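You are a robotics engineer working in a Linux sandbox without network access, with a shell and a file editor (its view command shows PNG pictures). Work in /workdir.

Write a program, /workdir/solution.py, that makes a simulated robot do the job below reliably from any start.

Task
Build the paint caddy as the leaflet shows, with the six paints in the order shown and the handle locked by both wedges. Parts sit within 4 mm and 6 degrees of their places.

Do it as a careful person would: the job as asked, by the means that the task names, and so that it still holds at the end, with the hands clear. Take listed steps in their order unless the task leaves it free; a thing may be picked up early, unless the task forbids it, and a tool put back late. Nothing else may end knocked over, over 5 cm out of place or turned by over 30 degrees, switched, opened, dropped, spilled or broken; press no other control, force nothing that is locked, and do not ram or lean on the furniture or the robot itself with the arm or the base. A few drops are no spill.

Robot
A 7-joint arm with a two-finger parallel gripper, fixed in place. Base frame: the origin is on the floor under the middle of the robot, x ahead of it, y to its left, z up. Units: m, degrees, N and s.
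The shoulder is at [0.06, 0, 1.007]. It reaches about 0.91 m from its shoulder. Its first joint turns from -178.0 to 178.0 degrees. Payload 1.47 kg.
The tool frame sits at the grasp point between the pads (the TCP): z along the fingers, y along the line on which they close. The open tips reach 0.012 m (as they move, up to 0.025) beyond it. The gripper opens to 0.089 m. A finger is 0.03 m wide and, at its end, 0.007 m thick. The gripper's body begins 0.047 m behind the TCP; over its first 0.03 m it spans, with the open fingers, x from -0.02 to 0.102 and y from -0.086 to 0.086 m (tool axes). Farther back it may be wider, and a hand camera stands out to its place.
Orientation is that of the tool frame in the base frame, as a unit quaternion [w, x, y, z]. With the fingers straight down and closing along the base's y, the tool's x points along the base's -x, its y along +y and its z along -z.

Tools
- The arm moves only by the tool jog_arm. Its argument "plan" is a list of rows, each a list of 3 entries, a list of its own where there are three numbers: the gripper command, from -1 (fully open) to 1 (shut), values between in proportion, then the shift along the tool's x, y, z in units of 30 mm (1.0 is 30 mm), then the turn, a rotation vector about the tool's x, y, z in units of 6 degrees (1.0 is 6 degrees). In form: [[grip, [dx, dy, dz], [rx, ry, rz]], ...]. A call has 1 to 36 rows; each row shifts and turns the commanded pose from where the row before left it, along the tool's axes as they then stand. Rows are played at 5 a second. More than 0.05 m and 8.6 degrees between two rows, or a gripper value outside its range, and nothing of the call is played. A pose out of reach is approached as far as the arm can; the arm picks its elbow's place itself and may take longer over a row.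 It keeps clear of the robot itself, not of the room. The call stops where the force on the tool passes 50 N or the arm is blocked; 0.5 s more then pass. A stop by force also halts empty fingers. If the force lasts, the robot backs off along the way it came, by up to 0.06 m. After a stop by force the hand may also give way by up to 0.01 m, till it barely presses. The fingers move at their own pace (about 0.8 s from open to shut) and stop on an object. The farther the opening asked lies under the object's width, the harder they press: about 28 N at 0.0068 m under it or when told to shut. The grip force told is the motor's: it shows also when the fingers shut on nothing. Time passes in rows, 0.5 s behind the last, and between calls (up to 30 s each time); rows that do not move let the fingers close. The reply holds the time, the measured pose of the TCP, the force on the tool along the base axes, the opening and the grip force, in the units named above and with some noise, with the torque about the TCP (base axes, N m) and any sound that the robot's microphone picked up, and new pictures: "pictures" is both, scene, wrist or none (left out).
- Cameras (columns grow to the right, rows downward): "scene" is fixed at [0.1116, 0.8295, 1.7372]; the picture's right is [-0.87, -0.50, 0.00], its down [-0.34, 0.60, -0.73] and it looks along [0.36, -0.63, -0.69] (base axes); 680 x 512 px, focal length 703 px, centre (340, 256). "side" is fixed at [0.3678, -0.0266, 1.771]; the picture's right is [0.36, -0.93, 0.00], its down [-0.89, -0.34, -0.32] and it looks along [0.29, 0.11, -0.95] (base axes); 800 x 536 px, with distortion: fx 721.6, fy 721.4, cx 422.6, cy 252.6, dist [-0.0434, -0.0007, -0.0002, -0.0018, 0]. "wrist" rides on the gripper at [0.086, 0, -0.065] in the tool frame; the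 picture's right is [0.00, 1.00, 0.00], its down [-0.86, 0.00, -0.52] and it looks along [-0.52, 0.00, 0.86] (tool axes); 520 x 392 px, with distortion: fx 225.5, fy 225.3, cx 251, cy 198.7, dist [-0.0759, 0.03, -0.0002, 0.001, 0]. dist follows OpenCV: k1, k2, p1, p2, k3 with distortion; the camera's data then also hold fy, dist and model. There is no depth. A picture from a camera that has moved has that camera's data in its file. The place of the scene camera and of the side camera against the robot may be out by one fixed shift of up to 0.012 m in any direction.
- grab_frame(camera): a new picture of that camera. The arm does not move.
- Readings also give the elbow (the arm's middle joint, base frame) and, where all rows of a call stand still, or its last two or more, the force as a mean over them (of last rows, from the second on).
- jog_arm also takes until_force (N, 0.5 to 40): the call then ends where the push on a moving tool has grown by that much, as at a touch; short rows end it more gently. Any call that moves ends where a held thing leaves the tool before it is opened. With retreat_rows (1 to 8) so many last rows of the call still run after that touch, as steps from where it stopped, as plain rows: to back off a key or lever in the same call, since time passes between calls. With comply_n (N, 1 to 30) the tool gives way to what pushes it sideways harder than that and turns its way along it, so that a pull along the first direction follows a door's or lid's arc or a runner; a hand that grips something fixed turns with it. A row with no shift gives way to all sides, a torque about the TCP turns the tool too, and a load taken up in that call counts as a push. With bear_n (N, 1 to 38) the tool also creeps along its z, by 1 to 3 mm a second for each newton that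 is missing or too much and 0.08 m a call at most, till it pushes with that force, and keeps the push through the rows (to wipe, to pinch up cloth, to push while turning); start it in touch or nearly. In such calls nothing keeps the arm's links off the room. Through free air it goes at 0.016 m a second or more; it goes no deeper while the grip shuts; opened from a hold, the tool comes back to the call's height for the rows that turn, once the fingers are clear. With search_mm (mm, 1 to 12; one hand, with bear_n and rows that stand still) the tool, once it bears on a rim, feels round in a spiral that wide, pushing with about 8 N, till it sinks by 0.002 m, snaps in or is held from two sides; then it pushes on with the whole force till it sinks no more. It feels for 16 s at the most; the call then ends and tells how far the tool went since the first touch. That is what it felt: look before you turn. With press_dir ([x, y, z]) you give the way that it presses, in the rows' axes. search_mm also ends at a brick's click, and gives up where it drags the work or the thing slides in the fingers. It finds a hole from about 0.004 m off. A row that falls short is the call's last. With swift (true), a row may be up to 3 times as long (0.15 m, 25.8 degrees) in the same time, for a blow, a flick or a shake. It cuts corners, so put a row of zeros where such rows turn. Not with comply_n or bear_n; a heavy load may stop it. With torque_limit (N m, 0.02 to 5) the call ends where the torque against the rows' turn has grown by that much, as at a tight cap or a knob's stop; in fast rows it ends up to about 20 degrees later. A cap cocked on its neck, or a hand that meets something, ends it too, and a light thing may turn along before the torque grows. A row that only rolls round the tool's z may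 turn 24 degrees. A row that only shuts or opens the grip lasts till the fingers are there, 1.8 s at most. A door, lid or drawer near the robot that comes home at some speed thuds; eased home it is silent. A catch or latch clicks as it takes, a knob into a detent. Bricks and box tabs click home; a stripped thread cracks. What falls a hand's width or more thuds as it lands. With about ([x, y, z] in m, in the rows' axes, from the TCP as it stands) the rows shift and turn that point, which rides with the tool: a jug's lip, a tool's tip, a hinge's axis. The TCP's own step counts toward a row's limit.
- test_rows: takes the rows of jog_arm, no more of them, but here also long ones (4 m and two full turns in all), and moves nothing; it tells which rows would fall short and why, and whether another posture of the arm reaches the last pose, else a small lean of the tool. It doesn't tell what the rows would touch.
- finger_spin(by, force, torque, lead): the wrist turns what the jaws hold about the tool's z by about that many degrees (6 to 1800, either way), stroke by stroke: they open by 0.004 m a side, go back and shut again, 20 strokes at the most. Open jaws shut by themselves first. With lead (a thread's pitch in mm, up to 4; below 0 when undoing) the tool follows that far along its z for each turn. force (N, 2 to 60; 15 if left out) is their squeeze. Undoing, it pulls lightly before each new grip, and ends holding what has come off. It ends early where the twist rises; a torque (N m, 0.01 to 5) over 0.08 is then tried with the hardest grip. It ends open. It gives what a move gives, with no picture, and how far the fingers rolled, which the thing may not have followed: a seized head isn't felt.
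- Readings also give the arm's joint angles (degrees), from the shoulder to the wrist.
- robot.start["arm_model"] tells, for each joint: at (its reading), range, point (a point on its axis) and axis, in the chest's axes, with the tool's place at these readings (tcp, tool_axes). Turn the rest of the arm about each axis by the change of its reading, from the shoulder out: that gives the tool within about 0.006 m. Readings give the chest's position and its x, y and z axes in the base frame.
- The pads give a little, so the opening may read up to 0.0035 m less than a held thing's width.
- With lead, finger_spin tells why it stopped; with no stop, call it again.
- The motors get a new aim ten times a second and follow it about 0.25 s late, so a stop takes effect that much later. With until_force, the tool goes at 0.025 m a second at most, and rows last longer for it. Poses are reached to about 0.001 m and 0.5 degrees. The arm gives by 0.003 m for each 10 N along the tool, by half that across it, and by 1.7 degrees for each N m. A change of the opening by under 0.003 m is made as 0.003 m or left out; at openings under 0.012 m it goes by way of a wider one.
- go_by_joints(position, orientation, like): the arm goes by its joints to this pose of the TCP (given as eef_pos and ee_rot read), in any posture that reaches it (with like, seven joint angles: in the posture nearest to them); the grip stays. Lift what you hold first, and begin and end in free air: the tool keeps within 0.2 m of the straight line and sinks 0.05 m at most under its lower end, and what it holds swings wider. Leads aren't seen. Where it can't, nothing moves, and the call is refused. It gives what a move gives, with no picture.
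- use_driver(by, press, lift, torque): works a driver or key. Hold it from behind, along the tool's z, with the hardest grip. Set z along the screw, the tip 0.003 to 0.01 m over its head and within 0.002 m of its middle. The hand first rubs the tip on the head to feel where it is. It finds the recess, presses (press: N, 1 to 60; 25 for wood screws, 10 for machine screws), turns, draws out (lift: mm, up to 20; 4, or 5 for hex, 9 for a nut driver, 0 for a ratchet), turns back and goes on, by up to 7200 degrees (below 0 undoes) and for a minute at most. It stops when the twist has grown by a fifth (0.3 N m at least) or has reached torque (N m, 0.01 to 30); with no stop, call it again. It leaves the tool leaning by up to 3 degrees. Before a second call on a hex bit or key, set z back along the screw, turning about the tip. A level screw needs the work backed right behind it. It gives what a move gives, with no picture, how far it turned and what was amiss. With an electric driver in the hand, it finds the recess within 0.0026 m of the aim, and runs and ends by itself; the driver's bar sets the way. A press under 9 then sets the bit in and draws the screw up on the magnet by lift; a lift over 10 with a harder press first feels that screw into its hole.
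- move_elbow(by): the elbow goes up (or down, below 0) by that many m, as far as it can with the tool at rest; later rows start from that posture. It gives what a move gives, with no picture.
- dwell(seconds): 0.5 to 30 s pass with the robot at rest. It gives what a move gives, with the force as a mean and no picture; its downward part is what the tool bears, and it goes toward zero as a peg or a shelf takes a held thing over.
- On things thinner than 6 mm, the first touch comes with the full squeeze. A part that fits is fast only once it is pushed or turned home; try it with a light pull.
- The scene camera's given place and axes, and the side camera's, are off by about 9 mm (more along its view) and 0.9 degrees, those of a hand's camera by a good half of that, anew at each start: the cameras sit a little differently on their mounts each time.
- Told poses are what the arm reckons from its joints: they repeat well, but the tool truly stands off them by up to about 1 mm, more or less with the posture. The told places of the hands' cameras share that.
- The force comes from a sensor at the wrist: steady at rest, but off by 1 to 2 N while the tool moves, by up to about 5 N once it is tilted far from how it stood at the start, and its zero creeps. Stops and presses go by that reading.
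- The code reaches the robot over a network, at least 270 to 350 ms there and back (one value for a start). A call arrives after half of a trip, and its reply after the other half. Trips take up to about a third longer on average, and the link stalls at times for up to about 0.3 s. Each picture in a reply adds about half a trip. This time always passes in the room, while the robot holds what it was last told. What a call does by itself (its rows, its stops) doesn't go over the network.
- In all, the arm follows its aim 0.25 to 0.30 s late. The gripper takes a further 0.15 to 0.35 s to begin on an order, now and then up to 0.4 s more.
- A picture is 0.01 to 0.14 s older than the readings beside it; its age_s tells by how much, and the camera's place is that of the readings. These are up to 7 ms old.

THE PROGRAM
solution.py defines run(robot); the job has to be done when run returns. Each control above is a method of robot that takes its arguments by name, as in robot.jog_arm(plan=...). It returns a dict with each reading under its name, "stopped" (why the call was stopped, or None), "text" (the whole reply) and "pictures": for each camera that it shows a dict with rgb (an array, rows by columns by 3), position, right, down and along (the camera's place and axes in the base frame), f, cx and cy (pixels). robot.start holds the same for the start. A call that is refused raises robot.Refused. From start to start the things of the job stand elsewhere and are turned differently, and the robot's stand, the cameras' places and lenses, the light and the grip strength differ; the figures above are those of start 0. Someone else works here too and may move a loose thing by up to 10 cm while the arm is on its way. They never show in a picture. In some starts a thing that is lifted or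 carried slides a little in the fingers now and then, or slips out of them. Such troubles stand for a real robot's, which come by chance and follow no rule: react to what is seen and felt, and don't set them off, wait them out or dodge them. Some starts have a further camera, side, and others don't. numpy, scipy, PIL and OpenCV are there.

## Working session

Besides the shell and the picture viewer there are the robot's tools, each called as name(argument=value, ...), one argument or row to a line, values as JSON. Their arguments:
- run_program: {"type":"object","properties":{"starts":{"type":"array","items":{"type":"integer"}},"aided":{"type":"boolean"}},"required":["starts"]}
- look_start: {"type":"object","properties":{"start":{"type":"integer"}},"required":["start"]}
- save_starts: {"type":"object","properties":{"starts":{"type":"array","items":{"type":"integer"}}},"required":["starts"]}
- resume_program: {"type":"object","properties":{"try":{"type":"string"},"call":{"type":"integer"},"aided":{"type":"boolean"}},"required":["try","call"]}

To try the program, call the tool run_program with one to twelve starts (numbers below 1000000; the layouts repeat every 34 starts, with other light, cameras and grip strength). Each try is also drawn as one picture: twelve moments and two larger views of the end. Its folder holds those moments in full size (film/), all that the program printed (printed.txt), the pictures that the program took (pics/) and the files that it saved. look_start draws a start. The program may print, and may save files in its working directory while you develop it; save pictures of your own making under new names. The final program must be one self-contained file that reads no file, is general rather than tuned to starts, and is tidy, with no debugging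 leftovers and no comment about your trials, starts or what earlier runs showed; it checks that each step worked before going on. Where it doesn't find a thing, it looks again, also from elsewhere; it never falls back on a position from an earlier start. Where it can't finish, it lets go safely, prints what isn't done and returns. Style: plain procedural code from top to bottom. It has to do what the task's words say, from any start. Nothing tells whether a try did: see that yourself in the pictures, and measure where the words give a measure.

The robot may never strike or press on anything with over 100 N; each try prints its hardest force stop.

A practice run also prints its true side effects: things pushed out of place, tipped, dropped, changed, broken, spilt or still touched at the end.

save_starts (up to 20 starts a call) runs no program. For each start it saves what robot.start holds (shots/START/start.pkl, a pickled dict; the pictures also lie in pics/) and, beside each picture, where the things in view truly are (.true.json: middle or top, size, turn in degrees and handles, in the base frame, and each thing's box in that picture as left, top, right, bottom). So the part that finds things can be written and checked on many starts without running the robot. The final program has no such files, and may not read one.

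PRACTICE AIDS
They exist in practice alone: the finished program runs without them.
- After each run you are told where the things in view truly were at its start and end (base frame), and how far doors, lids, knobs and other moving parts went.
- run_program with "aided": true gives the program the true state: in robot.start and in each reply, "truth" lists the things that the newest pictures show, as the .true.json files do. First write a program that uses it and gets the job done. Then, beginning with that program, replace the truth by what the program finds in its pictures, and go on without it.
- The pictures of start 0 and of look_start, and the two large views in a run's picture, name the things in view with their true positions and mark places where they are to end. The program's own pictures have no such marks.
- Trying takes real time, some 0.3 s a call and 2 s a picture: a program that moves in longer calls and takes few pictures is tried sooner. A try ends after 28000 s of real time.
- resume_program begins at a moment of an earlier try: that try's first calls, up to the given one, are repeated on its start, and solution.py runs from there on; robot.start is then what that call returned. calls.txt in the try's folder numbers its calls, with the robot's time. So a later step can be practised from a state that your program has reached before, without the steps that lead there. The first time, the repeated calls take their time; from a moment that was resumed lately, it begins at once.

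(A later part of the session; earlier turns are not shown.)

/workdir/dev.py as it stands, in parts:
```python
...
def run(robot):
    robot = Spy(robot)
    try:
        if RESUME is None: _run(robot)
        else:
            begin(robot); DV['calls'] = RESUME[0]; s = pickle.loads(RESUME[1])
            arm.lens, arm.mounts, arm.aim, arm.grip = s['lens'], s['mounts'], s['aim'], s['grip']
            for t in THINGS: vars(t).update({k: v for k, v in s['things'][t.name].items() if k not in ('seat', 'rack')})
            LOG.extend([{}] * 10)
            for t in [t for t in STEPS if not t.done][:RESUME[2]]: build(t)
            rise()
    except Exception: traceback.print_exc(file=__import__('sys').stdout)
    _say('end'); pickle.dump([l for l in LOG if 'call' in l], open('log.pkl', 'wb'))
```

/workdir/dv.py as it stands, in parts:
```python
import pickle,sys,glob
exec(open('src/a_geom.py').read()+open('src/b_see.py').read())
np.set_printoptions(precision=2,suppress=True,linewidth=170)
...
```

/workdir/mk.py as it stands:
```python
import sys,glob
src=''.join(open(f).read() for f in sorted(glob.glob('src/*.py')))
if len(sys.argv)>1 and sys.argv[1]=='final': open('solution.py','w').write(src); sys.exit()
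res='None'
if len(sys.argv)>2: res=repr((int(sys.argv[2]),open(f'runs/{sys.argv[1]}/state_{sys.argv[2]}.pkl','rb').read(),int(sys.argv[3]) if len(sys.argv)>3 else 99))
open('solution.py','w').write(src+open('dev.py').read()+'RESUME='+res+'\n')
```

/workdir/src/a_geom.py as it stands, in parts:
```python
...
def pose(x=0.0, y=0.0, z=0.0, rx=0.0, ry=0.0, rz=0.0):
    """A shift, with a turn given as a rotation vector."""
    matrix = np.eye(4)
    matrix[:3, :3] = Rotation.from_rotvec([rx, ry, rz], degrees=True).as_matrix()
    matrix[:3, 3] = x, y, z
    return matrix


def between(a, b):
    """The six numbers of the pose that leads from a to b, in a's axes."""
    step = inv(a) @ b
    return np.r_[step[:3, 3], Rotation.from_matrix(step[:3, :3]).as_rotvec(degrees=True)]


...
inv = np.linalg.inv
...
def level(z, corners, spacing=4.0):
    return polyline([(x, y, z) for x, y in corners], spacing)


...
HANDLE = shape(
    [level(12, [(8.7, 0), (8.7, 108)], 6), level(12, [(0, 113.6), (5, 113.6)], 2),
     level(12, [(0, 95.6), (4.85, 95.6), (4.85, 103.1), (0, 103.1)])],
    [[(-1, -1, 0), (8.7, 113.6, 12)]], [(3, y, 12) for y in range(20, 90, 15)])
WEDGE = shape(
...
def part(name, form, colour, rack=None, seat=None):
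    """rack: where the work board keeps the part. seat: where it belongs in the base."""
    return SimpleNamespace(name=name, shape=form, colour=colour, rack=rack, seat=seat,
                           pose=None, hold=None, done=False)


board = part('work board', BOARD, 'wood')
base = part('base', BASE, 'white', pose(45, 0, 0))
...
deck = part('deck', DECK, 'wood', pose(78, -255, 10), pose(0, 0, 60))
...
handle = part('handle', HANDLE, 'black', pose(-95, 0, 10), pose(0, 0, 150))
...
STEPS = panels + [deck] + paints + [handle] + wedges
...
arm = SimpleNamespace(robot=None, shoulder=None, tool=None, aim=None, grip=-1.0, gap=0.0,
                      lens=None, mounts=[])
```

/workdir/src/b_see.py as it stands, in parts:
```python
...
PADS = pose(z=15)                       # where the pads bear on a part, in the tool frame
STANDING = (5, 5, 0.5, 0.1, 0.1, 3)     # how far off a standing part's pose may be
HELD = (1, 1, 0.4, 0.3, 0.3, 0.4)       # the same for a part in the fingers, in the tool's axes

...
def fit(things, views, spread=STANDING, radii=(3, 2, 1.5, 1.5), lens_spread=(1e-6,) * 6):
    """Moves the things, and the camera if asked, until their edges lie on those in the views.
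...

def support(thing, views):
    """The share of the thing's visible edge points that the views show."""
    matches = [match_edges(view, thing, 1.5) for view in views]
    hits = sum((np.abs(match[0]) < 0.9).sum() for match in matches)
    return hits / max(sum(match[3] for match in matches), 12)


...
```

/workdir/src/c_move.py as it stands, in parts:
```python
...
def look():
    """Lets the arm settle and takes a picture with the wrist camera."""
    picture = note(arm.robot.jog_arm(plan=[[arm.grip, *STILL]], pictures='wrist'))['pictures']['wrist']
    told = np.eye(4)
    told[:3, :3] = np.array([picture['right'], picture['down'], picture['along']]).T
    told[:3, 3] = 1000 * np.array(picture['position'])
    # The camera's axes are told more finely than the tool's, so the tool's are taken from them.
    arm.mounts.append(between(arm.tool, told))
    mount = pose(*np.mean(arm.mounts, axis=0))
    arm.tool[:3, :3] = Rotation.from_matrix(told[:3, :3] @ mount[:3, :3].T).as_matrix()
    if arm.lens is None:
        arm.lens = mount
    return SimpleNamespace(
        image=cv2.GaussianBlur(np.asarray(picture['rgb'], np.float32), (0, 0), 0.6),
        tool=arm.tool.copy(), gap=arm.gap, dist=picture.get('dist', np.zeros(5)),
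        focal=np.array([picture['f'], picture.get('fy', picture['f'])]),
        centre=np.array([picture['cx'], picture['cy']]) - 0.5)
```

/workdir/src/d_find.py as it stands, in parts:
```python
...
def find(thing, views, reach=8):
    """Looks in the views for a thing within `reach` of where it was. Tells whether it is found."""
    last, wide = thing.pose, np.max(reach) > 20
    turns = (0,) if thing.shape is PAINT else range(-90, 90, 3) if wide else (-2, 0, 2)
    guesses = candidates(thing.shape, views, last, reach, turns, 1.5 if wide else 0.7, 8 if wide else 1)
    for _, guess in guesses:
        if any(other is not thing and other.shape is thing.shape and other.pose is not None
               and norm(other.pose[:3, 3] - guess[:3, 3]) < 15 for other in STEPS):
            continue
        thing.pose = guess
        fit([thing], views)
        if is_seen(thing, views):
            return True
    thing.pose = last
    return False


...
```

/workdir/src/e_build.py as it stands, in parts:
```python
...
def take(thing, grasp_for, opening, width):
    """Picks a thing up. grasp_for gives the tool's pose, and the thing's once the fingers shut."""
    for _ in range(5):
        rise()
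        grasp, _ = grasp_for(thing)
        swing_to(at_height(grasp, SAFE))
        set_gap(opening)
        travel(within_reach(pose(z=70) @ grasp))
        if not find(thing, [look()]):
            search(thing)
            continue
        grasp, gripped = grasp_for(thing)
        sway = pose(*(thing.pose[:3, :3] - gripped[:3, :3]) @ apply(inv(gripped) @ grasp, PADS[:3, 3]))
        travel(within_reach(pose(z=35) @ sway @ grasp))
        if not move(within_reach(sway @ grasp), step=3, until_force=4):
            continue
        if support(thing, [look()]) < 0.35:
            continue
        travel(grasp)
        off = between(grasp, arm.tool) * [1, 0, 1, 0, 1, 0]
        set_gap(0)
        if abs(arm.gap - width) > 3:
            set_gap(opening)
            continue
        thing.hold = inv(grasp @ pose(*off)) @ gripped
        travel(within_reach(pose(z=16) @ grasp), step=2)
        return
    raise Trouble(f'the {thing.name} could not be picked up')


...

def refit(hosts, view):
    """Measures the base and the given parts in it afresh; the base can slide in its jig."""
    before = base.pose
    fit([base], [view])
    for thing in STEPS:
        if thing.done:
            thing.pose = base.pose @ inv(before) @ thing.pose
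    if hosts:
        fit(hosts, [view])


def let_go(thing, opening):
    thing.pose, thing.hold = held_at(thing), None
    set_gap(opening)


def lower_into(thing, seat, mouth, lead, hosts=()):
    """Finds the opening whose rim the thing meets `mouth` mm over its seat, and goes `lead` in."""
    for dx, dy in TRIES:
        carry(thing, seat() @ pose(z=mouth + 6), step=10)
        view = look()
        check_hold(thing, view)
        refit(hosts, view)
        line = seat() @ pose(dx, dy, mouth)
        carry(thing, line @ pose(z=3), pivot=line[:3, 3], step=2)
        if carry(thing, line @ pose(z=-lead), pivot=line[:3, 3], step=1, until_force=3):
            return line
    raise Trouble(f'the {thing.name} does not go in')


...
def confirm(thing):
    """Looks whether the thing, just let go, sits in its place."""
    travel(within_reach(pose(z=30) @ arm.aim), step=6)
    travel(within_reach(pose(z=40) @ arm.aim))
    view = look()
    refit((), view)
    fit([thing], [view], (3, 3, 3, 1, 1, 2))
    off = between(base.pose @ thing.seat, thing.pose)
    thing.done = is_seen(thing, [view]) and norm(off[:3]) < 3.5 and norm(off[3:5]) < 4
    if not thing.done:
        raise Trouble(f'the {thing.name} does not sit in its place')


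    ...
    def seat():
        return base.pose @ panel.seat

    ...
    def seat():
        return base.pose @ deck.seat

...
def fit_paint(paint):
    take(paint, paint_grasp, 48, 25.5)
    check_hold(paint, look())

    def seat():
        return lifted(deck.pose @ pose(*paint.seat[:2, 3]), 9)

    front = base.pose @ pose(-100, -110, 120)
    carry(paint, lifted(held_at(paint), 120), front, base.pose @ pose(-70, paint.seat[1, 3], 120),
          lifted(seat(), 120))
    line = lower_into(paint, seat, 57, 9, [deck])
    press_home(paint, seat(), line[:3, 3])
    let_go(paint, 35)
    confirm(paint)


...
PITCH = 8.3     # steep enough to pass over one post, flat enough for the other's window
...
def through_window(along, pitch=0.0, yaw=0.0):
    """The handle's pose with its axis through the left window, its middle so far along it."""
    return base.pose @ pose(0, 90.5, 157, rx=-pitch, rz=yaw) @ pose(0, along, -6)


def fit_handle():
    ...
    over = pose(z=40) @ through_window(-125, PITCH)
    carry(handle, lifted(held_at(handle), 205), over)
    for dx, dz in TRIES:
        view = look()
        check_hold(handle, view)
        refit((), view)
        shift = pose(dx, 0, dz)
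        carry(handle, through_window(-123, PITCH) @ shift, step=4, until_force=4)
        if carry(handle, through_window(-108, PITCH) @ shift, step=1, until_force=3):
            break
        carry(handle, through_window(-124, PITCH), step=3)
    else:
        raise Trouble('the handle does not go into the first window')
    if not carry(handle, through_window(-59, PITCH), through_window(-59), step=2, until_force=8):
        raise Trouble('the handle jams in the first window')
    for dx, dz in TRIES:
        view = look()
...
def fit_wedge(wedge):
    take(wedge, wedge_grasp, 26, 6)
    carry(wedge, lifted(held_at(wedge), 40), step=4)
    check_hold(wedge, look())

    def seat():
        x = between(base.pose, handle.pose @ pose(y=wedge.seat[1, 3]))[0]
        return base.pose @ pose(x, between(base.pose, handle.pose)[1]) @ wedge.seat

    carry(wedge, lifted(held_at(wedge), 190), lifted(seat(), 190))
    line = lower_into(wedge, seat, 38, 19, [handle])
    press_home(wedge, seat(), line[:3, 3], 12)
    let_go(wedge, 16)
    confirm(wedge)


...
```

View /workdir/pics/a.png

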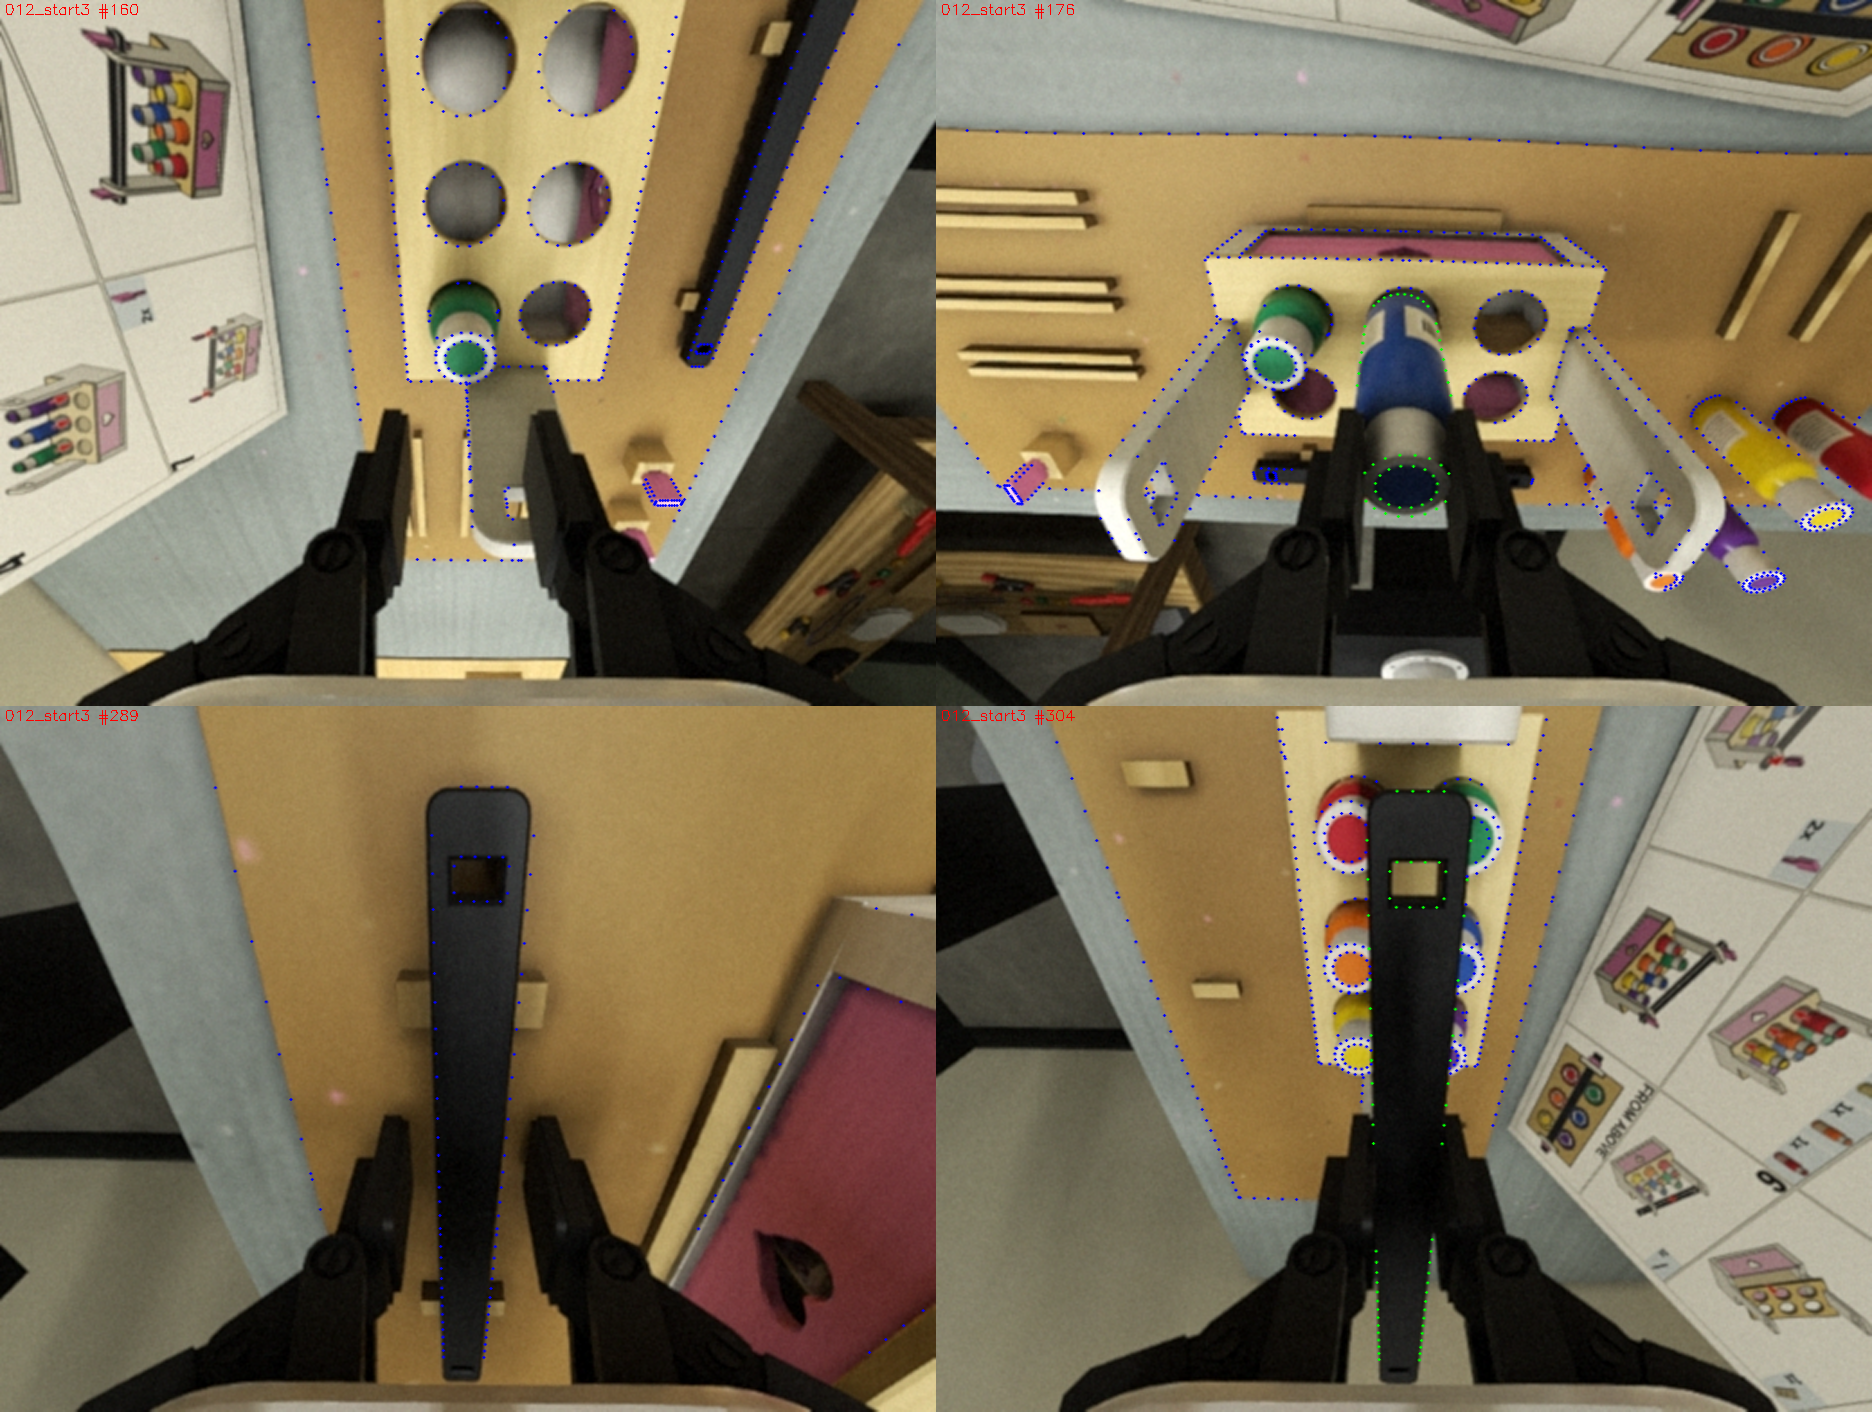

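```bash
cd /workdir && cat > ed.py <<'E'
def sub(f,a,b,n=1):
    f='src/'+f if not f.startswith('dev') else f
    s=open(f).read()
    assert s.count(a)>=1,(f,a)
    assert n==0 or s.count(a)==n,(f,a,s.count(a))
    open(f,'w').write(s.replace(a,b))
def block(f,start,end,new):
    f='src/'+f if not f.startswith('dev') else f
    s=open(f).read(); i=s.index(start); j=s.index(end,i) if end else len(s)
    open(f,'w').write(s[:i]+new+s[j:])
E
python - <<'E'
from ed import *
sub('a_geom.py',"""    [level(12, [(8.7, 0), (8.7, 108)], 6), level(12, [(0, 113.6), (5, 113.6)], 2),
     level(12, [(0, 95.6), (4.85, 95.6), (4.85, 103.1), (0, 103.1)])],
    [[(-1, -1, 0), (8.7, 113.6, 12)]],""","""    [level(12, [(8.9, 0), (8.9, 108)], 6), level(12, [(0, 113.9), (5, 113.9)], 2),
     level(12, [(0, 95.6), (4.85, 95.6), (4.85, 103.1), (0, 103.1)])],
    [[(-1, -1, 0), (8.9, 113.9, 12)]],""")
sub('a_geom.py',"pose=None, hold=None, done=False)","pose=None, height=0.0 if rack is None else rack[2, 3],\n                           hold=None, done=False)")
sub('b_see.py',"STANDING = (5, 5, 0.5, 0.1, 0.1, 3) ","STANDING = (5, 5, 0.4, 1e-3, 1e-3, 3)")
sub('b_see.py',"HELD = (1, 1, 0.4, 0.3, 0.3, 0.4)  ","HELD = (1, 1, 0.02, 0.2, 0.02, 0.3)")
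sub('b_see.py','def support(','''def measure(thing, views, spread=STANDING):
    """Fits a thing that stands level at its known height over the board."""
    x, y, _, _, _, turn = between(board.pose, thing.pose)
    thing.pose = board.pose @ pose(x, y, thing.height, rz=turn)
    fit([thing], views, spread)


def support(''')
sub('d_find.py',"        thing.pose = guess\n        fit([thing], views)","        thing.pose = guess\n        measure(thing, views)")
sub('c_move.py',"    if arm.lens is None:","    arm.aim = arm.aim @ pose(*between(arm.aim, arm.tool) / 2)\n    if arm.lens is None:")
block('e_build.py','def refit(','def let_go','''def refit(view):
    """Measures the caddy afresh, as it can slide in its jig. The deck, once on, shows that best."""
    before = base.pose
    if deck.done:
        measure(deck, [view])
        base.pose = deck.pose
        measure(base, [view], (0.5, 0.5, 0.3, 1e-3, 1e-3, 0.15))
    else:
        measure(base, [view])
    for thing in STEPS:
        if thing.done and thing is not deck:
            thing.pose = base.pose @ inv(before) @ thing.pose
    if handle.done:
        measure(handle, [view], (0.5, 2, 0.4, 1e-3, 1e-3, 0.2))


''')
sub('e_build.py','refit((), view)','refit(view)',0)
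sub('e_build.py','refit(hosts, view)','refit(view)')
sub('e_build.py',', hosts=()','')
sub('e_build.py',', [deck])',')')
sub('e_build.py',', [handle])',')')
sub('e_build.py',"""        if support(thing, [look()]) < 0.35:
            continue
""","""        if not find(thing, [look()], 3):
            continue
""")
sub('e_build.py',"""    if not thing.done:
        raise""","""    thing.height = thing.seat[2, 3]
    if not thing.done:
        raise""")
sub('e_build.py',"through_window(-108, PITCH) @ shift","through_window(-116, PITCH) @ shift")
sub('dev.py',"t0" if False else "for t in [t for t in STEPS if not t.done]","for t in STEPS:\n                if t.done: t.height = t.seat[2, 3]\n            for t in [t for t in STEPS if not t.done]")
E
python mk.py 012_start3 280
```

```text
(no output)
```

resume_program(
  try="012_start3",
  call=280,
  aided=true,
)

```text
start 3: the program ran to its end; ended at 618 s after 18 calls; force stops 0; side effects: caddy handle is still touched; picture: runs/013_start3/film.png
truly, at the start (base frame, m): caddy side middle [0.597, 0.315, 0.774], turned -90.0 degrees; caddy side middle [0.652, 0.315, 0.774], turned -90.0 degrees; caddy divider middle [0.707, 0.315, 0.774], turned -90.0 degrees; bottle deck middle [0.675, -0.195, 0.762], turned -90.0 degrees; sealed red paint middle [0.562, -0.265, 0.799], turned -82.0 degrees; sealed orange paint middle [0.492, -0.125, 0.799], turned -104.0 degrees; sealed yellow paint middle [0.562, -0.195, 0.799], turned -70.0 degrees; sealed green paint middle [0.492, -0.265, 0.799], turned -95.0 degrees; sealed blue paint middle [0.562, -0.125, 0.799], turned -78.0 degrees; sealed purple paint middle [0.492, -0.195, 0.799], turned -108.0 degrees; caddy handle middle [0.502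, 0.06, 0.765], turned -90.0 degrees; handle wedge middle [0.507, 0.275, 0.778], turned -90.0 degrees; handle wedge middle [0.507, 0.35, 0.778], turned -90.0 degrees; caddy base middle [0.642, 0.06, 0.836], turned -90.0 degrees; paint caddy work board middle [0.597, 0.06, 0.757], turned -90.0 degrees
truly, at the end (base frame, m): caddy side middle [0.596, 0.061, 0.784], turned -90.0 degrees; caddy side middle [0.69, 0.061, 0.784], turned -90.0 degrees; caddy divider middle [0.643, 0.06, 0.784], turned -90.0 degrees; bottle deck middle [0.643, 0.061, 0.812], turned -90.0 degrees; sealed red paint middle [0.62, 0.116, 0.808], turned -82.0 degrees; sealed orange paint middle [0.619, 0.061, 0.808], turned -105.0 degrees; sealed yellow paint middle [0.62, 0.008, 0.808], turned -70.0 degrees; sealed green paint middle [0.667, 0.116, 0.808], turned -95.0 degrees; sealed blue paint middle [0.668, 0.061, 0.808], turned -79.0 degrees; sealed purple paint middle [0.667, 0.008, 0.808], turned -108.0 degrees; caddy handle middle [0.643, 0.045, 0.922], turned -90.0 degrees; handle wedge middle [0.507, 0.275, 0.778], turned -90.0 degrees; handle wedge middle [0.507, 0.35, 0.778], turned -90.0 degrees; caddy base middle [0.643, 0.061, 0.836], turned -90.0 degrees; paint caddy work board middle [0.597, 0.06, 0.757], turned -90.0 degrees; paint caddy leaflet middle [0.882, 0.02, 0.873], turned -96.0 degrees
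-24.  -1.  59.] -105.0 0
#286 t592    truth sealed yellow paint [-23. -53.  59.] -70.0 0
#286 t592    truth sealed green paint [23. 55. 59.] -95.0 0
#286 t592    truth sealed blue paint [24.  0. 59.] -78.0 0
#286 t592    truth sealed purple paint [ 24. -53.  59.] -108.0 0
#286 t592    truth caddy handle [-141.    0.   16.] -90.0 0
#286 t592    truth handle wedge [-136.  215.   29.] -90.0 0
#286 t592    truth handle wedge [-136.  290.   29.] -90.0 0
#286 t592    truth paint caddy work board [-46.   0.   8.] -90.0 0
#286 t592    truth caddy base [ 0.  0. 87.] -90.0 0
#286 t592    truth paint caddy leaflet [239. -40. 124.] -96.0 0
#286 t592   fit handle  [-0.09  0.47  0.02  0.   -0.    0.02] sup 0.93 [-139.66    1.01    9.77    0.04   -0.11   -0.48]
#288 t596   move ok   [-139.27   21.49   29.99    0.07    0.01   89.77] err [ 0.49  0.26 -0.2   0.17  0.01 -0.25] F [0.6, -0.1, -0.2] [0.04, 0.1, 0.02]  
#289 t598   fit handle  [-0.1  -0.29  0.03  0.    0.   -0.02] sup 0.85 [-139.75    1.42    9.78    0.04   -0.11   -0.5 ]
#291 t601   shut 18.0 28.0 [0.4, 0.2, -0.3]
#293 t604    truth caddy handle [-141.    0.   32.] -90.0 0
#293 t604   fit handle HELD [ 0.88  0.15  0.    0.    0.   -0.13] sup 0.76 
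#295 t609    truth caddy handle [ -1. -33. 215.] -90.0 8
#295 t609   fit handle HELD [ 0.25 -0.01  0.    0.    0.    0.06] sup 0.79 
#295 t609   fit deck  [-0.81  0.08  0.06 -0.    0.    0.31] sup 1.00 [ 1.1   0.68 60.09  0.03 -0.11 -0.28]
#295 t609   fit base  [-0.1  -0.08 -0.    0.   -0.   -0.07] sup 0.78 
#296 t613   move ok   [ -0.57 -32.85 168.59  -8.44  -0.3   -0.13] err [-0.69 -0.62  0.39 -0.29 -0.14  0.16] F [0.4, 0.3, -0.6] [-0.03, 0.08, 0.01]  
#297 t615   move ok   [ -0.43 -25.08 167.32  -8.51   0.1   -0.22] err [ 0.22 -0.32  0.55  0.12 -0.21  0.21] F [0.7, 0.1, -1.8] [-0.12, 0.03, -0.04]  
#298 t618   move STOP [  0.13 -16.5  166.75  -8.6   -0.14  -0.3 ] err [-0.03  0.19 -0.1  -0.12 -0.3   0.31] F [0.2, -4.6, -1.0] [-0.04, 0.08, 0.03]  
Traceback (most recent call last):
  File "solution.py", line 1038, in run
    for t in [t for t in STEPS if not t.done][:RESUME[2]]: build(t)
                                                           ~~~~~^^^
  File "solution.py", line 1026, in build
    _build(t)
    ~~~~~~^^^
  File "solution.py", line 953, in build
    fit_handle()
    ~~~~~~~~~~^^
  File "solution.py", line 895, in fit_handle
    raise Trouble('the handle jams in the first window')
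<run_path>.Trouble: the handle jams in the first window
#298 t618 end
```

```bash
cd /workdir && wc -l src/*.py dev.py mk.py ed.py dv.py && cat src/a_geom.py src/c_move.py
```

```text
  153 src/a_geom.py
  254 src/b_see.py
  118 src/c_move.py
  112 src/d_find.py
  336 src/e_build.py
   68 dev.py
    6 mk.py
   10 ed.py
   37 dv.py
 1094 total
"""Builds the paint caddy: sides and divider, deck, six paints, handle, two wedges.

Lengths are in mm and angles in degrees; a pose is a 4 x 4 matrix in the robot's base frame.
A part's own frame lies under its middle, with y along its length and z up.
Parts are found by fitting their edges to pictures of the wrist camera, and put in by feel.
"""
from types import SimpleNamespace

import cv2
import numpy as np
from scipy.optimize import linear_sum_assignment
from scipy.spatial.transform import Rotation


class Trouble(Exception):
    """A step did not work."""


# ---------------------------------------------------------------- poses

def pose(x=0.0, y=0.0, z=0.0, rx=0.0, ry=0.0, rz=0.0):
    """A shift, with a turn given as a rotation vector."""
    matrix = np.eye(4)
    matrix[:3, :3] = Rotation.from_rotvec([rx, ry, rz], degrees=True).as_matrix()
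    matrix[:3, 3] = x, y, z
    return matrix


def between(a, b):
    """The six numbers of the pose that leads from a to b, in a's axes."""
    step = inv(a) @ b
    return np.r_[step[:3, 3], Rotation.from_matrix(step[:3, :3]).as_rotvec(degrees=True)]


def apply(matrix, points):
    return np.asarray(points) @ matrix[:3, :3].T + matrix[:3, 3]


def hand(x=0.0, y=0.0, z=0.0, side=0.0):
    """The tool pointing down, with its camera standing out toward the azimuth `side`."""
    return pose(x, y, z, rz=side) @ pose(rx=180)


inv = np.linalg.inv
norm = np.linalg.norm


# ---------------------------------------------------------------- the kit

def polyline(corners, spacing=4.0):
    """Points along a line through the corners, each with its direction: rows of six numbers."""
    rows = []
    for a, b in zip(np.array(corners[:-1], float), np.array(corners[1:], float)):
        count = max(2, round(norm(b - a) / spacing))
        margin = min(1.5 / norm(b - a), 0.25)
        for t in np.linspace(margin, 1 - margin, count):
            rows.append(np.r_[a + t * (b - a), (b - a) / norm(b - a)])
    return np.array(rows)


def level(z, corners, spacing=4.0):
    return polyline([(x, y, z) for x, y in corners], spacing)


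def upright(x, y, low, high):
    return polyline([(x, y, low), (x, y, high)], 7.0)


def ring(x, y, z, radius, count=20):
    angle = (np.arange(count) + 0.5) * 2 * np.pi / count
    cos, sin = np.cos(angle), np.sin(angle)
    return np.c_[x + radius * cos, y + radius * sin, z + 0 * cos, -sin, cos, 0 * cos]


def shape(edges, boxes, face, whole=()):
    """A shape from the edges, solid boxes and face points of its quarter at x, y >= 0."""
    signs = [np.array([sx, sy, 1.0]) for sx in (-1, 1) for sy in (-1, 1)]
    return SimpleNamespace(
        edges=np.vstack([line * np.r_[s, s] for s in signs for line in edges] + list(whole)),
        boxes=np.array([np.sort(np.array(box) * s, axis=0) for s in signs for box in boxes]),
        face=np.vstack([np.array(face) * s for s in signs]))


BOARD = shape([level(0, [(150, 0), (150, 380), (0, 380)], 16)], [[(0, 0, -4), (150, 380, -1)]],
              [(140, y, 0) for y in range(20, 380, 50)])
BASE = shape(
    [level(60, [(24, 95), (55, 95), (55, 80), (50.2, 80), (50.2, 85.8), (43.8, 85.8), (43.8, 80),
                (3.2, 80)]),
     level(9, [(55, 0), (55, 78)], 7), level(9, [(6, 80), (42, 80)], 7)]
    + [upright(x, 80, 12, 58) for x in (3.2, 43.8, 50.2, 55)] + [upright(55, 95, 12, 58)]
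    + [upright(21.8, y, 66, 162) for y in (86, 95)]
    + [level(174, [(0, y), (10, y)]) for y in (86, 95)]
    + [polyline([(0, y, 150), (9.3, y, 150), (9.3, y, 164), (0, y, 164)]) for y in (86, 95)],
    [[(-1, -1, 0), (55, 95, 9)], [(3.2, 80, 0), (43.8, 95, 60)], [(50.2, 80, 0), (55, 95, 60)],
     [(-1, 85.8, 0), (55, 95, 60)], [(-1, 86, 0), (21.8, 95, 150)],
     [(9.3, 86, 0), (21.8, 95, 168)], [(-1, 86, 164), (16, 95, 174)]],
    [(x, 90, 60) for x in (30, 38, 46)] + [(5, 90, 174)])
PANEL = shape(
    [level(50.2, [(3, 0), (3, 84)], 6), level(50.2, [(0, 85), (2.5, 85)]), upright(3, 85, 4, 48)],
    [[(-1, -1, 0), (3, 85, 50.2)]], [(0, y, z) for y in range(20, 80, 15) for z in (25, 42)])
DECK = shape(
    [level(6, [(55, 0), (55, 95), (22.5, 95), (22.5, 85.5), (0, 85.5)], 5)],
    [[(-1, -1, 0), (55, 85.5, 6)], [(22.5, -1, 0), (55, 95, 6)]],
    [(x, y, 6) for x in (0, 48) for y in (27, 78)],
    [ring(x, y, 6, 18) for x in (-23.5, 23.5) for y in (-54, 0, 54)])
PAINT = shape(
    [], [[(-1, -1, 0), (16, 16, 72)], [(-1, -1, 0), (12, 12, 100)]],
    [(3, 3, 100), (14, 5, 72), (5, 14, 72)], [ring(0, 0, 100, 12.75), ring(0, 0, 100, 8.7, 16)])
HANDLE = shape(
    [level(12, [(8.9, 0), (8.9, 108)], 6), level(12, [(0, 113.9), (5, 113.9)], 2),
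     level(12, [(0, 95.6), (4.85, 95.6), (4.85, 103.1), (0, 103.1)])],
    [[(-1, -1, 0), (8.9, 113.9, 12)]], [(3, y, 12) for y in range(20, 90, 15)])
WEDGE = shape(
    [level(54, [(0, 3), (9, 3)], 2), level(54, [(10.4, 0), (10.4, 2.5)]),
     polyline([(10.4, 3, 32), (10.4, 3, 51)], 4)],
    [[(-1, -1, 27), (10.4, 3, 54)]], [(x, 0, z) for x in (2, 6) for z in (35, 45)])

HUES = {'red': 355, 'orange': 30, 'yellow': 53, 'green': 150, 'blue': 218, 'purple': 277,
        'pink': 320, 'wood': 45}


def part(name, form, colour, rack=None, seat=None):
    """rack: where the work board keeps the part. seat: where it belongs in the base."""
    return SimpleNamespace(name=name, shape=form, colour=colour, rack=rack, seat=seat,
                           pose=None, height=0.0 if rack is None else rack[2, 3],
                           hold=None, done=False)


board = part('work board', BOARD, 'wood')
base = part('base', BASE, 'white', pose(45, 0, 0))
panels = [part('front side', PANEL, 'pink', pose(0, 255, 0), pose(-47, 0, 9)),
          part('back side', PANEL, 'pink', pose(55, 255, 0), pose(47, 0, 9)),
          part('divider', PANEL, 'wood', pose(110, 255, 0), pose(0, 0, 9))]
deck = part('deck', DECK, 'wood', pose(78, -255, 10), pose(0, 0, 60))
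paints = [part(colour + ' paint', PAINT, colour, seat=pose(x, y, 9))
          for x, row in ((23.5, ('green', 'blue', 'purple')), (-23.5, ('red', 'orange', 'yellow')))
          for y, colour in zip((54, 0, -54), row)]
handle = part('handle', HANDLE, 'black', pose(-95, 0, 10), pose(0, 0, 150))
wedges = [part('left wedge', WEDGE, 'pink', pose(-90, 290, 2), pose(0, 99.3, 136)),
          part('right wedge', WEDGE, 'pink', pose(-90, 215, 2), pose(0, -99.3, 136))]
STEPS = panels + [deck] + paints + [handle] + wedges
THINGS = [board, base] + STEPS
RACKED = [thing for thing in THINGS if thing.rack is not None]
KIT = SimpleNamespace(
    edges=np.vstack([BOARD.edges] + [thing.shape.edges[::3] + np.r_[thing.rack[:3, 3], 0, 0, 0]
                                     for thing in RACKED]),
    boxes=np.vstack([thing.shape.boxes + thing.rack[:3, 3] for thing in RACKED]))

# tool: the measured pose of the TCP. aim: its commanded pose. lens: the camera's pose on the tool.
arm = SimpleNamespace(robot=None, shoulder=None, tool=None, aim=None, grip=-1.0, gap=0.0,
                      lens=None, mounts=[])


# ---------------------------------------------------------------- moving

FLANGE, WRIST_OFFSET, STRETCH = 246.7, 76.0, 643.0
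STILL = [0.0, 0.0, 0.0], [0.0, 0.0, 0.0]


def note(reply):
    """Keeps the readings of a reply."""
    w, x, y, z = reply['ee_rot']
    arm.tool = np.eye(4)
    arm.tool[:3, :3] = Rotation.from_quat([x, y, z, w]).as_matrix()
    arm.tool[:3, 3] = 1000 * np.array(reply['eef_pos'])
    arm.gap = 1000 * reply['finger_gap']
    return reply


def apart(a, b):
    """How far two poses differ, counting a degree as 2 mm."""
    step = between(a, b)
    return np.hypot(norm(step[:3]), 2 * norm(step[3:]))


def reaches(tool):
    """Whether the wrist joint stays near enough to the shoulder."""
    back = arm.shoulder - apply(tool, [0, 0, -FLANGE])
    axial = back @ tool[:3, 2]
    return np.hypot(axial, norm(back - axial * tool[:3, 2]) - WRIST_OFFSET) <= STRETCH


def within_reach(tool, pivot=None, axis=None):
    """The tool pose, tipped about the pivot toward the shoulder as little as its reach needs."""
    pivot = tool[:3, 3] if pivot is None else pivot
    if axis is None:
        axis = np.cross(pivot - arm.shoulder, [0, 0, 1])
    for angle in np.arange(0, 40, 0.2):
        tipped = pose(*pivot, *(axis / norm(axis) * angle)) @ pose(*-pivot) @ tool
        if reaches(tipped):
            return tipped
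    raise Trouble('a place is out of reach')


def stations(start, goal, step):
    """Poses on the straight way to the goal, at most `step` mm and step / 2 degrees apart."""
    way = between(start, goal)
    count = max(1, norm(way[:3]) / step, norm(way[3:]) / min(step / 2, 8))
    count = int(np.ceil(count))
    return [start @ pose(*(way * k / count)) for k in range(1, count + 1)]


def move(*goals, step=35.0, **options):
    """Moves the tool through the poses, `step` mm a row. Tells whether nothing stopped it."""
    path = [arm.aim]
    for goal in goals:
        path += stations(path[-1], goal, step)
    for first in range(0, len(path) - 1, 36):
        piece = path[first:first + 37]
        rows = [between(a, b) for a, b in zip(piece, piece[1:])]
        plan = [[arm.grip, (row[:3] / 30).tolist(), (row[3:] / 6).tolist()] for row in rows]
        reply = note(arm.robot.jog_arm(plan=plan, **options))
        arm.aim = piece[-1]
        if reply['stopped']:
            passed = [p for a, b in zip(piece, piece[1:]) for p in stations(a, b, step / 8)]
            arm.aim = min(passed, key=lambda p: apart(p, arm.tool))
            if 'commanded pose now lies' not in reply['stopped']:
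                arm.aim = arm.tool
            return False
    return True


def travel(*goals, step=35.0):
    """A move through free air."""
    if not move(*goals, step=step):
        raise Trouble('the arm was stopped on its way')


def swing_to(goal):
    """Goes to a pose high over the work by the joints, into the posture with the elbow up."""
    azimuth = np.degrees(np.arctan2(*(goal[:3, 3] - arm.shoulder)[1::-1]))
    side = np.degrees(np.arctan2(goal[1, 0], goal[0, 0]))
    x, y, z, w = Rotation.from_matrix(goal[:3, :3]).as_quat()
    try:
        reply = note(arm.robot.go_by_joints(position=(goal[:3, 3] / 1000).tolist(),
                                            orientation=[w, x, y, z],
                                            like=[azimuth, 10, 0, 100, 0, 75, azimuth - side]))
    except arm.robot.Refused:
        travel(goal)
        return
    arm.aim = arm.tool if reply['stopped'] else goal
    if reply['stopped']:
        raise Trouble('the arm was stopped on its way')


def set_gap(gap):
    """Opens or shuts the fingers; at 0 they squeeze what is between them."""
    arm.grip = float(np.clip(1 - gap / 44.4, -1, 1))
    note(arm.robot.jog_arm(plan=[[arm.grip, *STILL]]))


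def look():
    """Lets the arm settle and takes a picture with the wrist camera."""
    picture = note(arm.robot.jog_arm(plan=[[arm.grip, *STILL]], pictures='wrist'))['pictures']['wrist']
    told = np.eye(4)
    told[:3, :3] = np.array([picture['right'], picture['down'], picture['along']]).T
    told[:3, 3] = 1000 * np.array(picture['position'])
    # The camera's axes are told more finely than the tool's, so the tool's are taken from them.
    arm.mounts.append(between(arm.tool, told))
    mount = pose(*np.mean(arm.mounts, axis=0))
    arm.tool[:3, :3] = Rotation.from_matrix(told[:3, :3] @ mount[:3, :3].T).as_matrix()
    arm.aim = arm.aim @ pose(*between(arm.aim, arm.tool) / 2)
    if arm.lens is None:
        arm.lens = mount
    return SimpleNamespace(
        image=cv2.GaussianBlur(np.asarray(picture['rgb'], np.float32), (0, 0), 0.6),
        tool=arm.tool.copy(), gap=arm.gap, dist=picture.get('dist', np.zeros(5)),
        focal=np.array([picture['f'], picture.get('fy', picture['f'])]),
        centre=np.array([picture['cx'], picture['cy']]) - 0.5)
```

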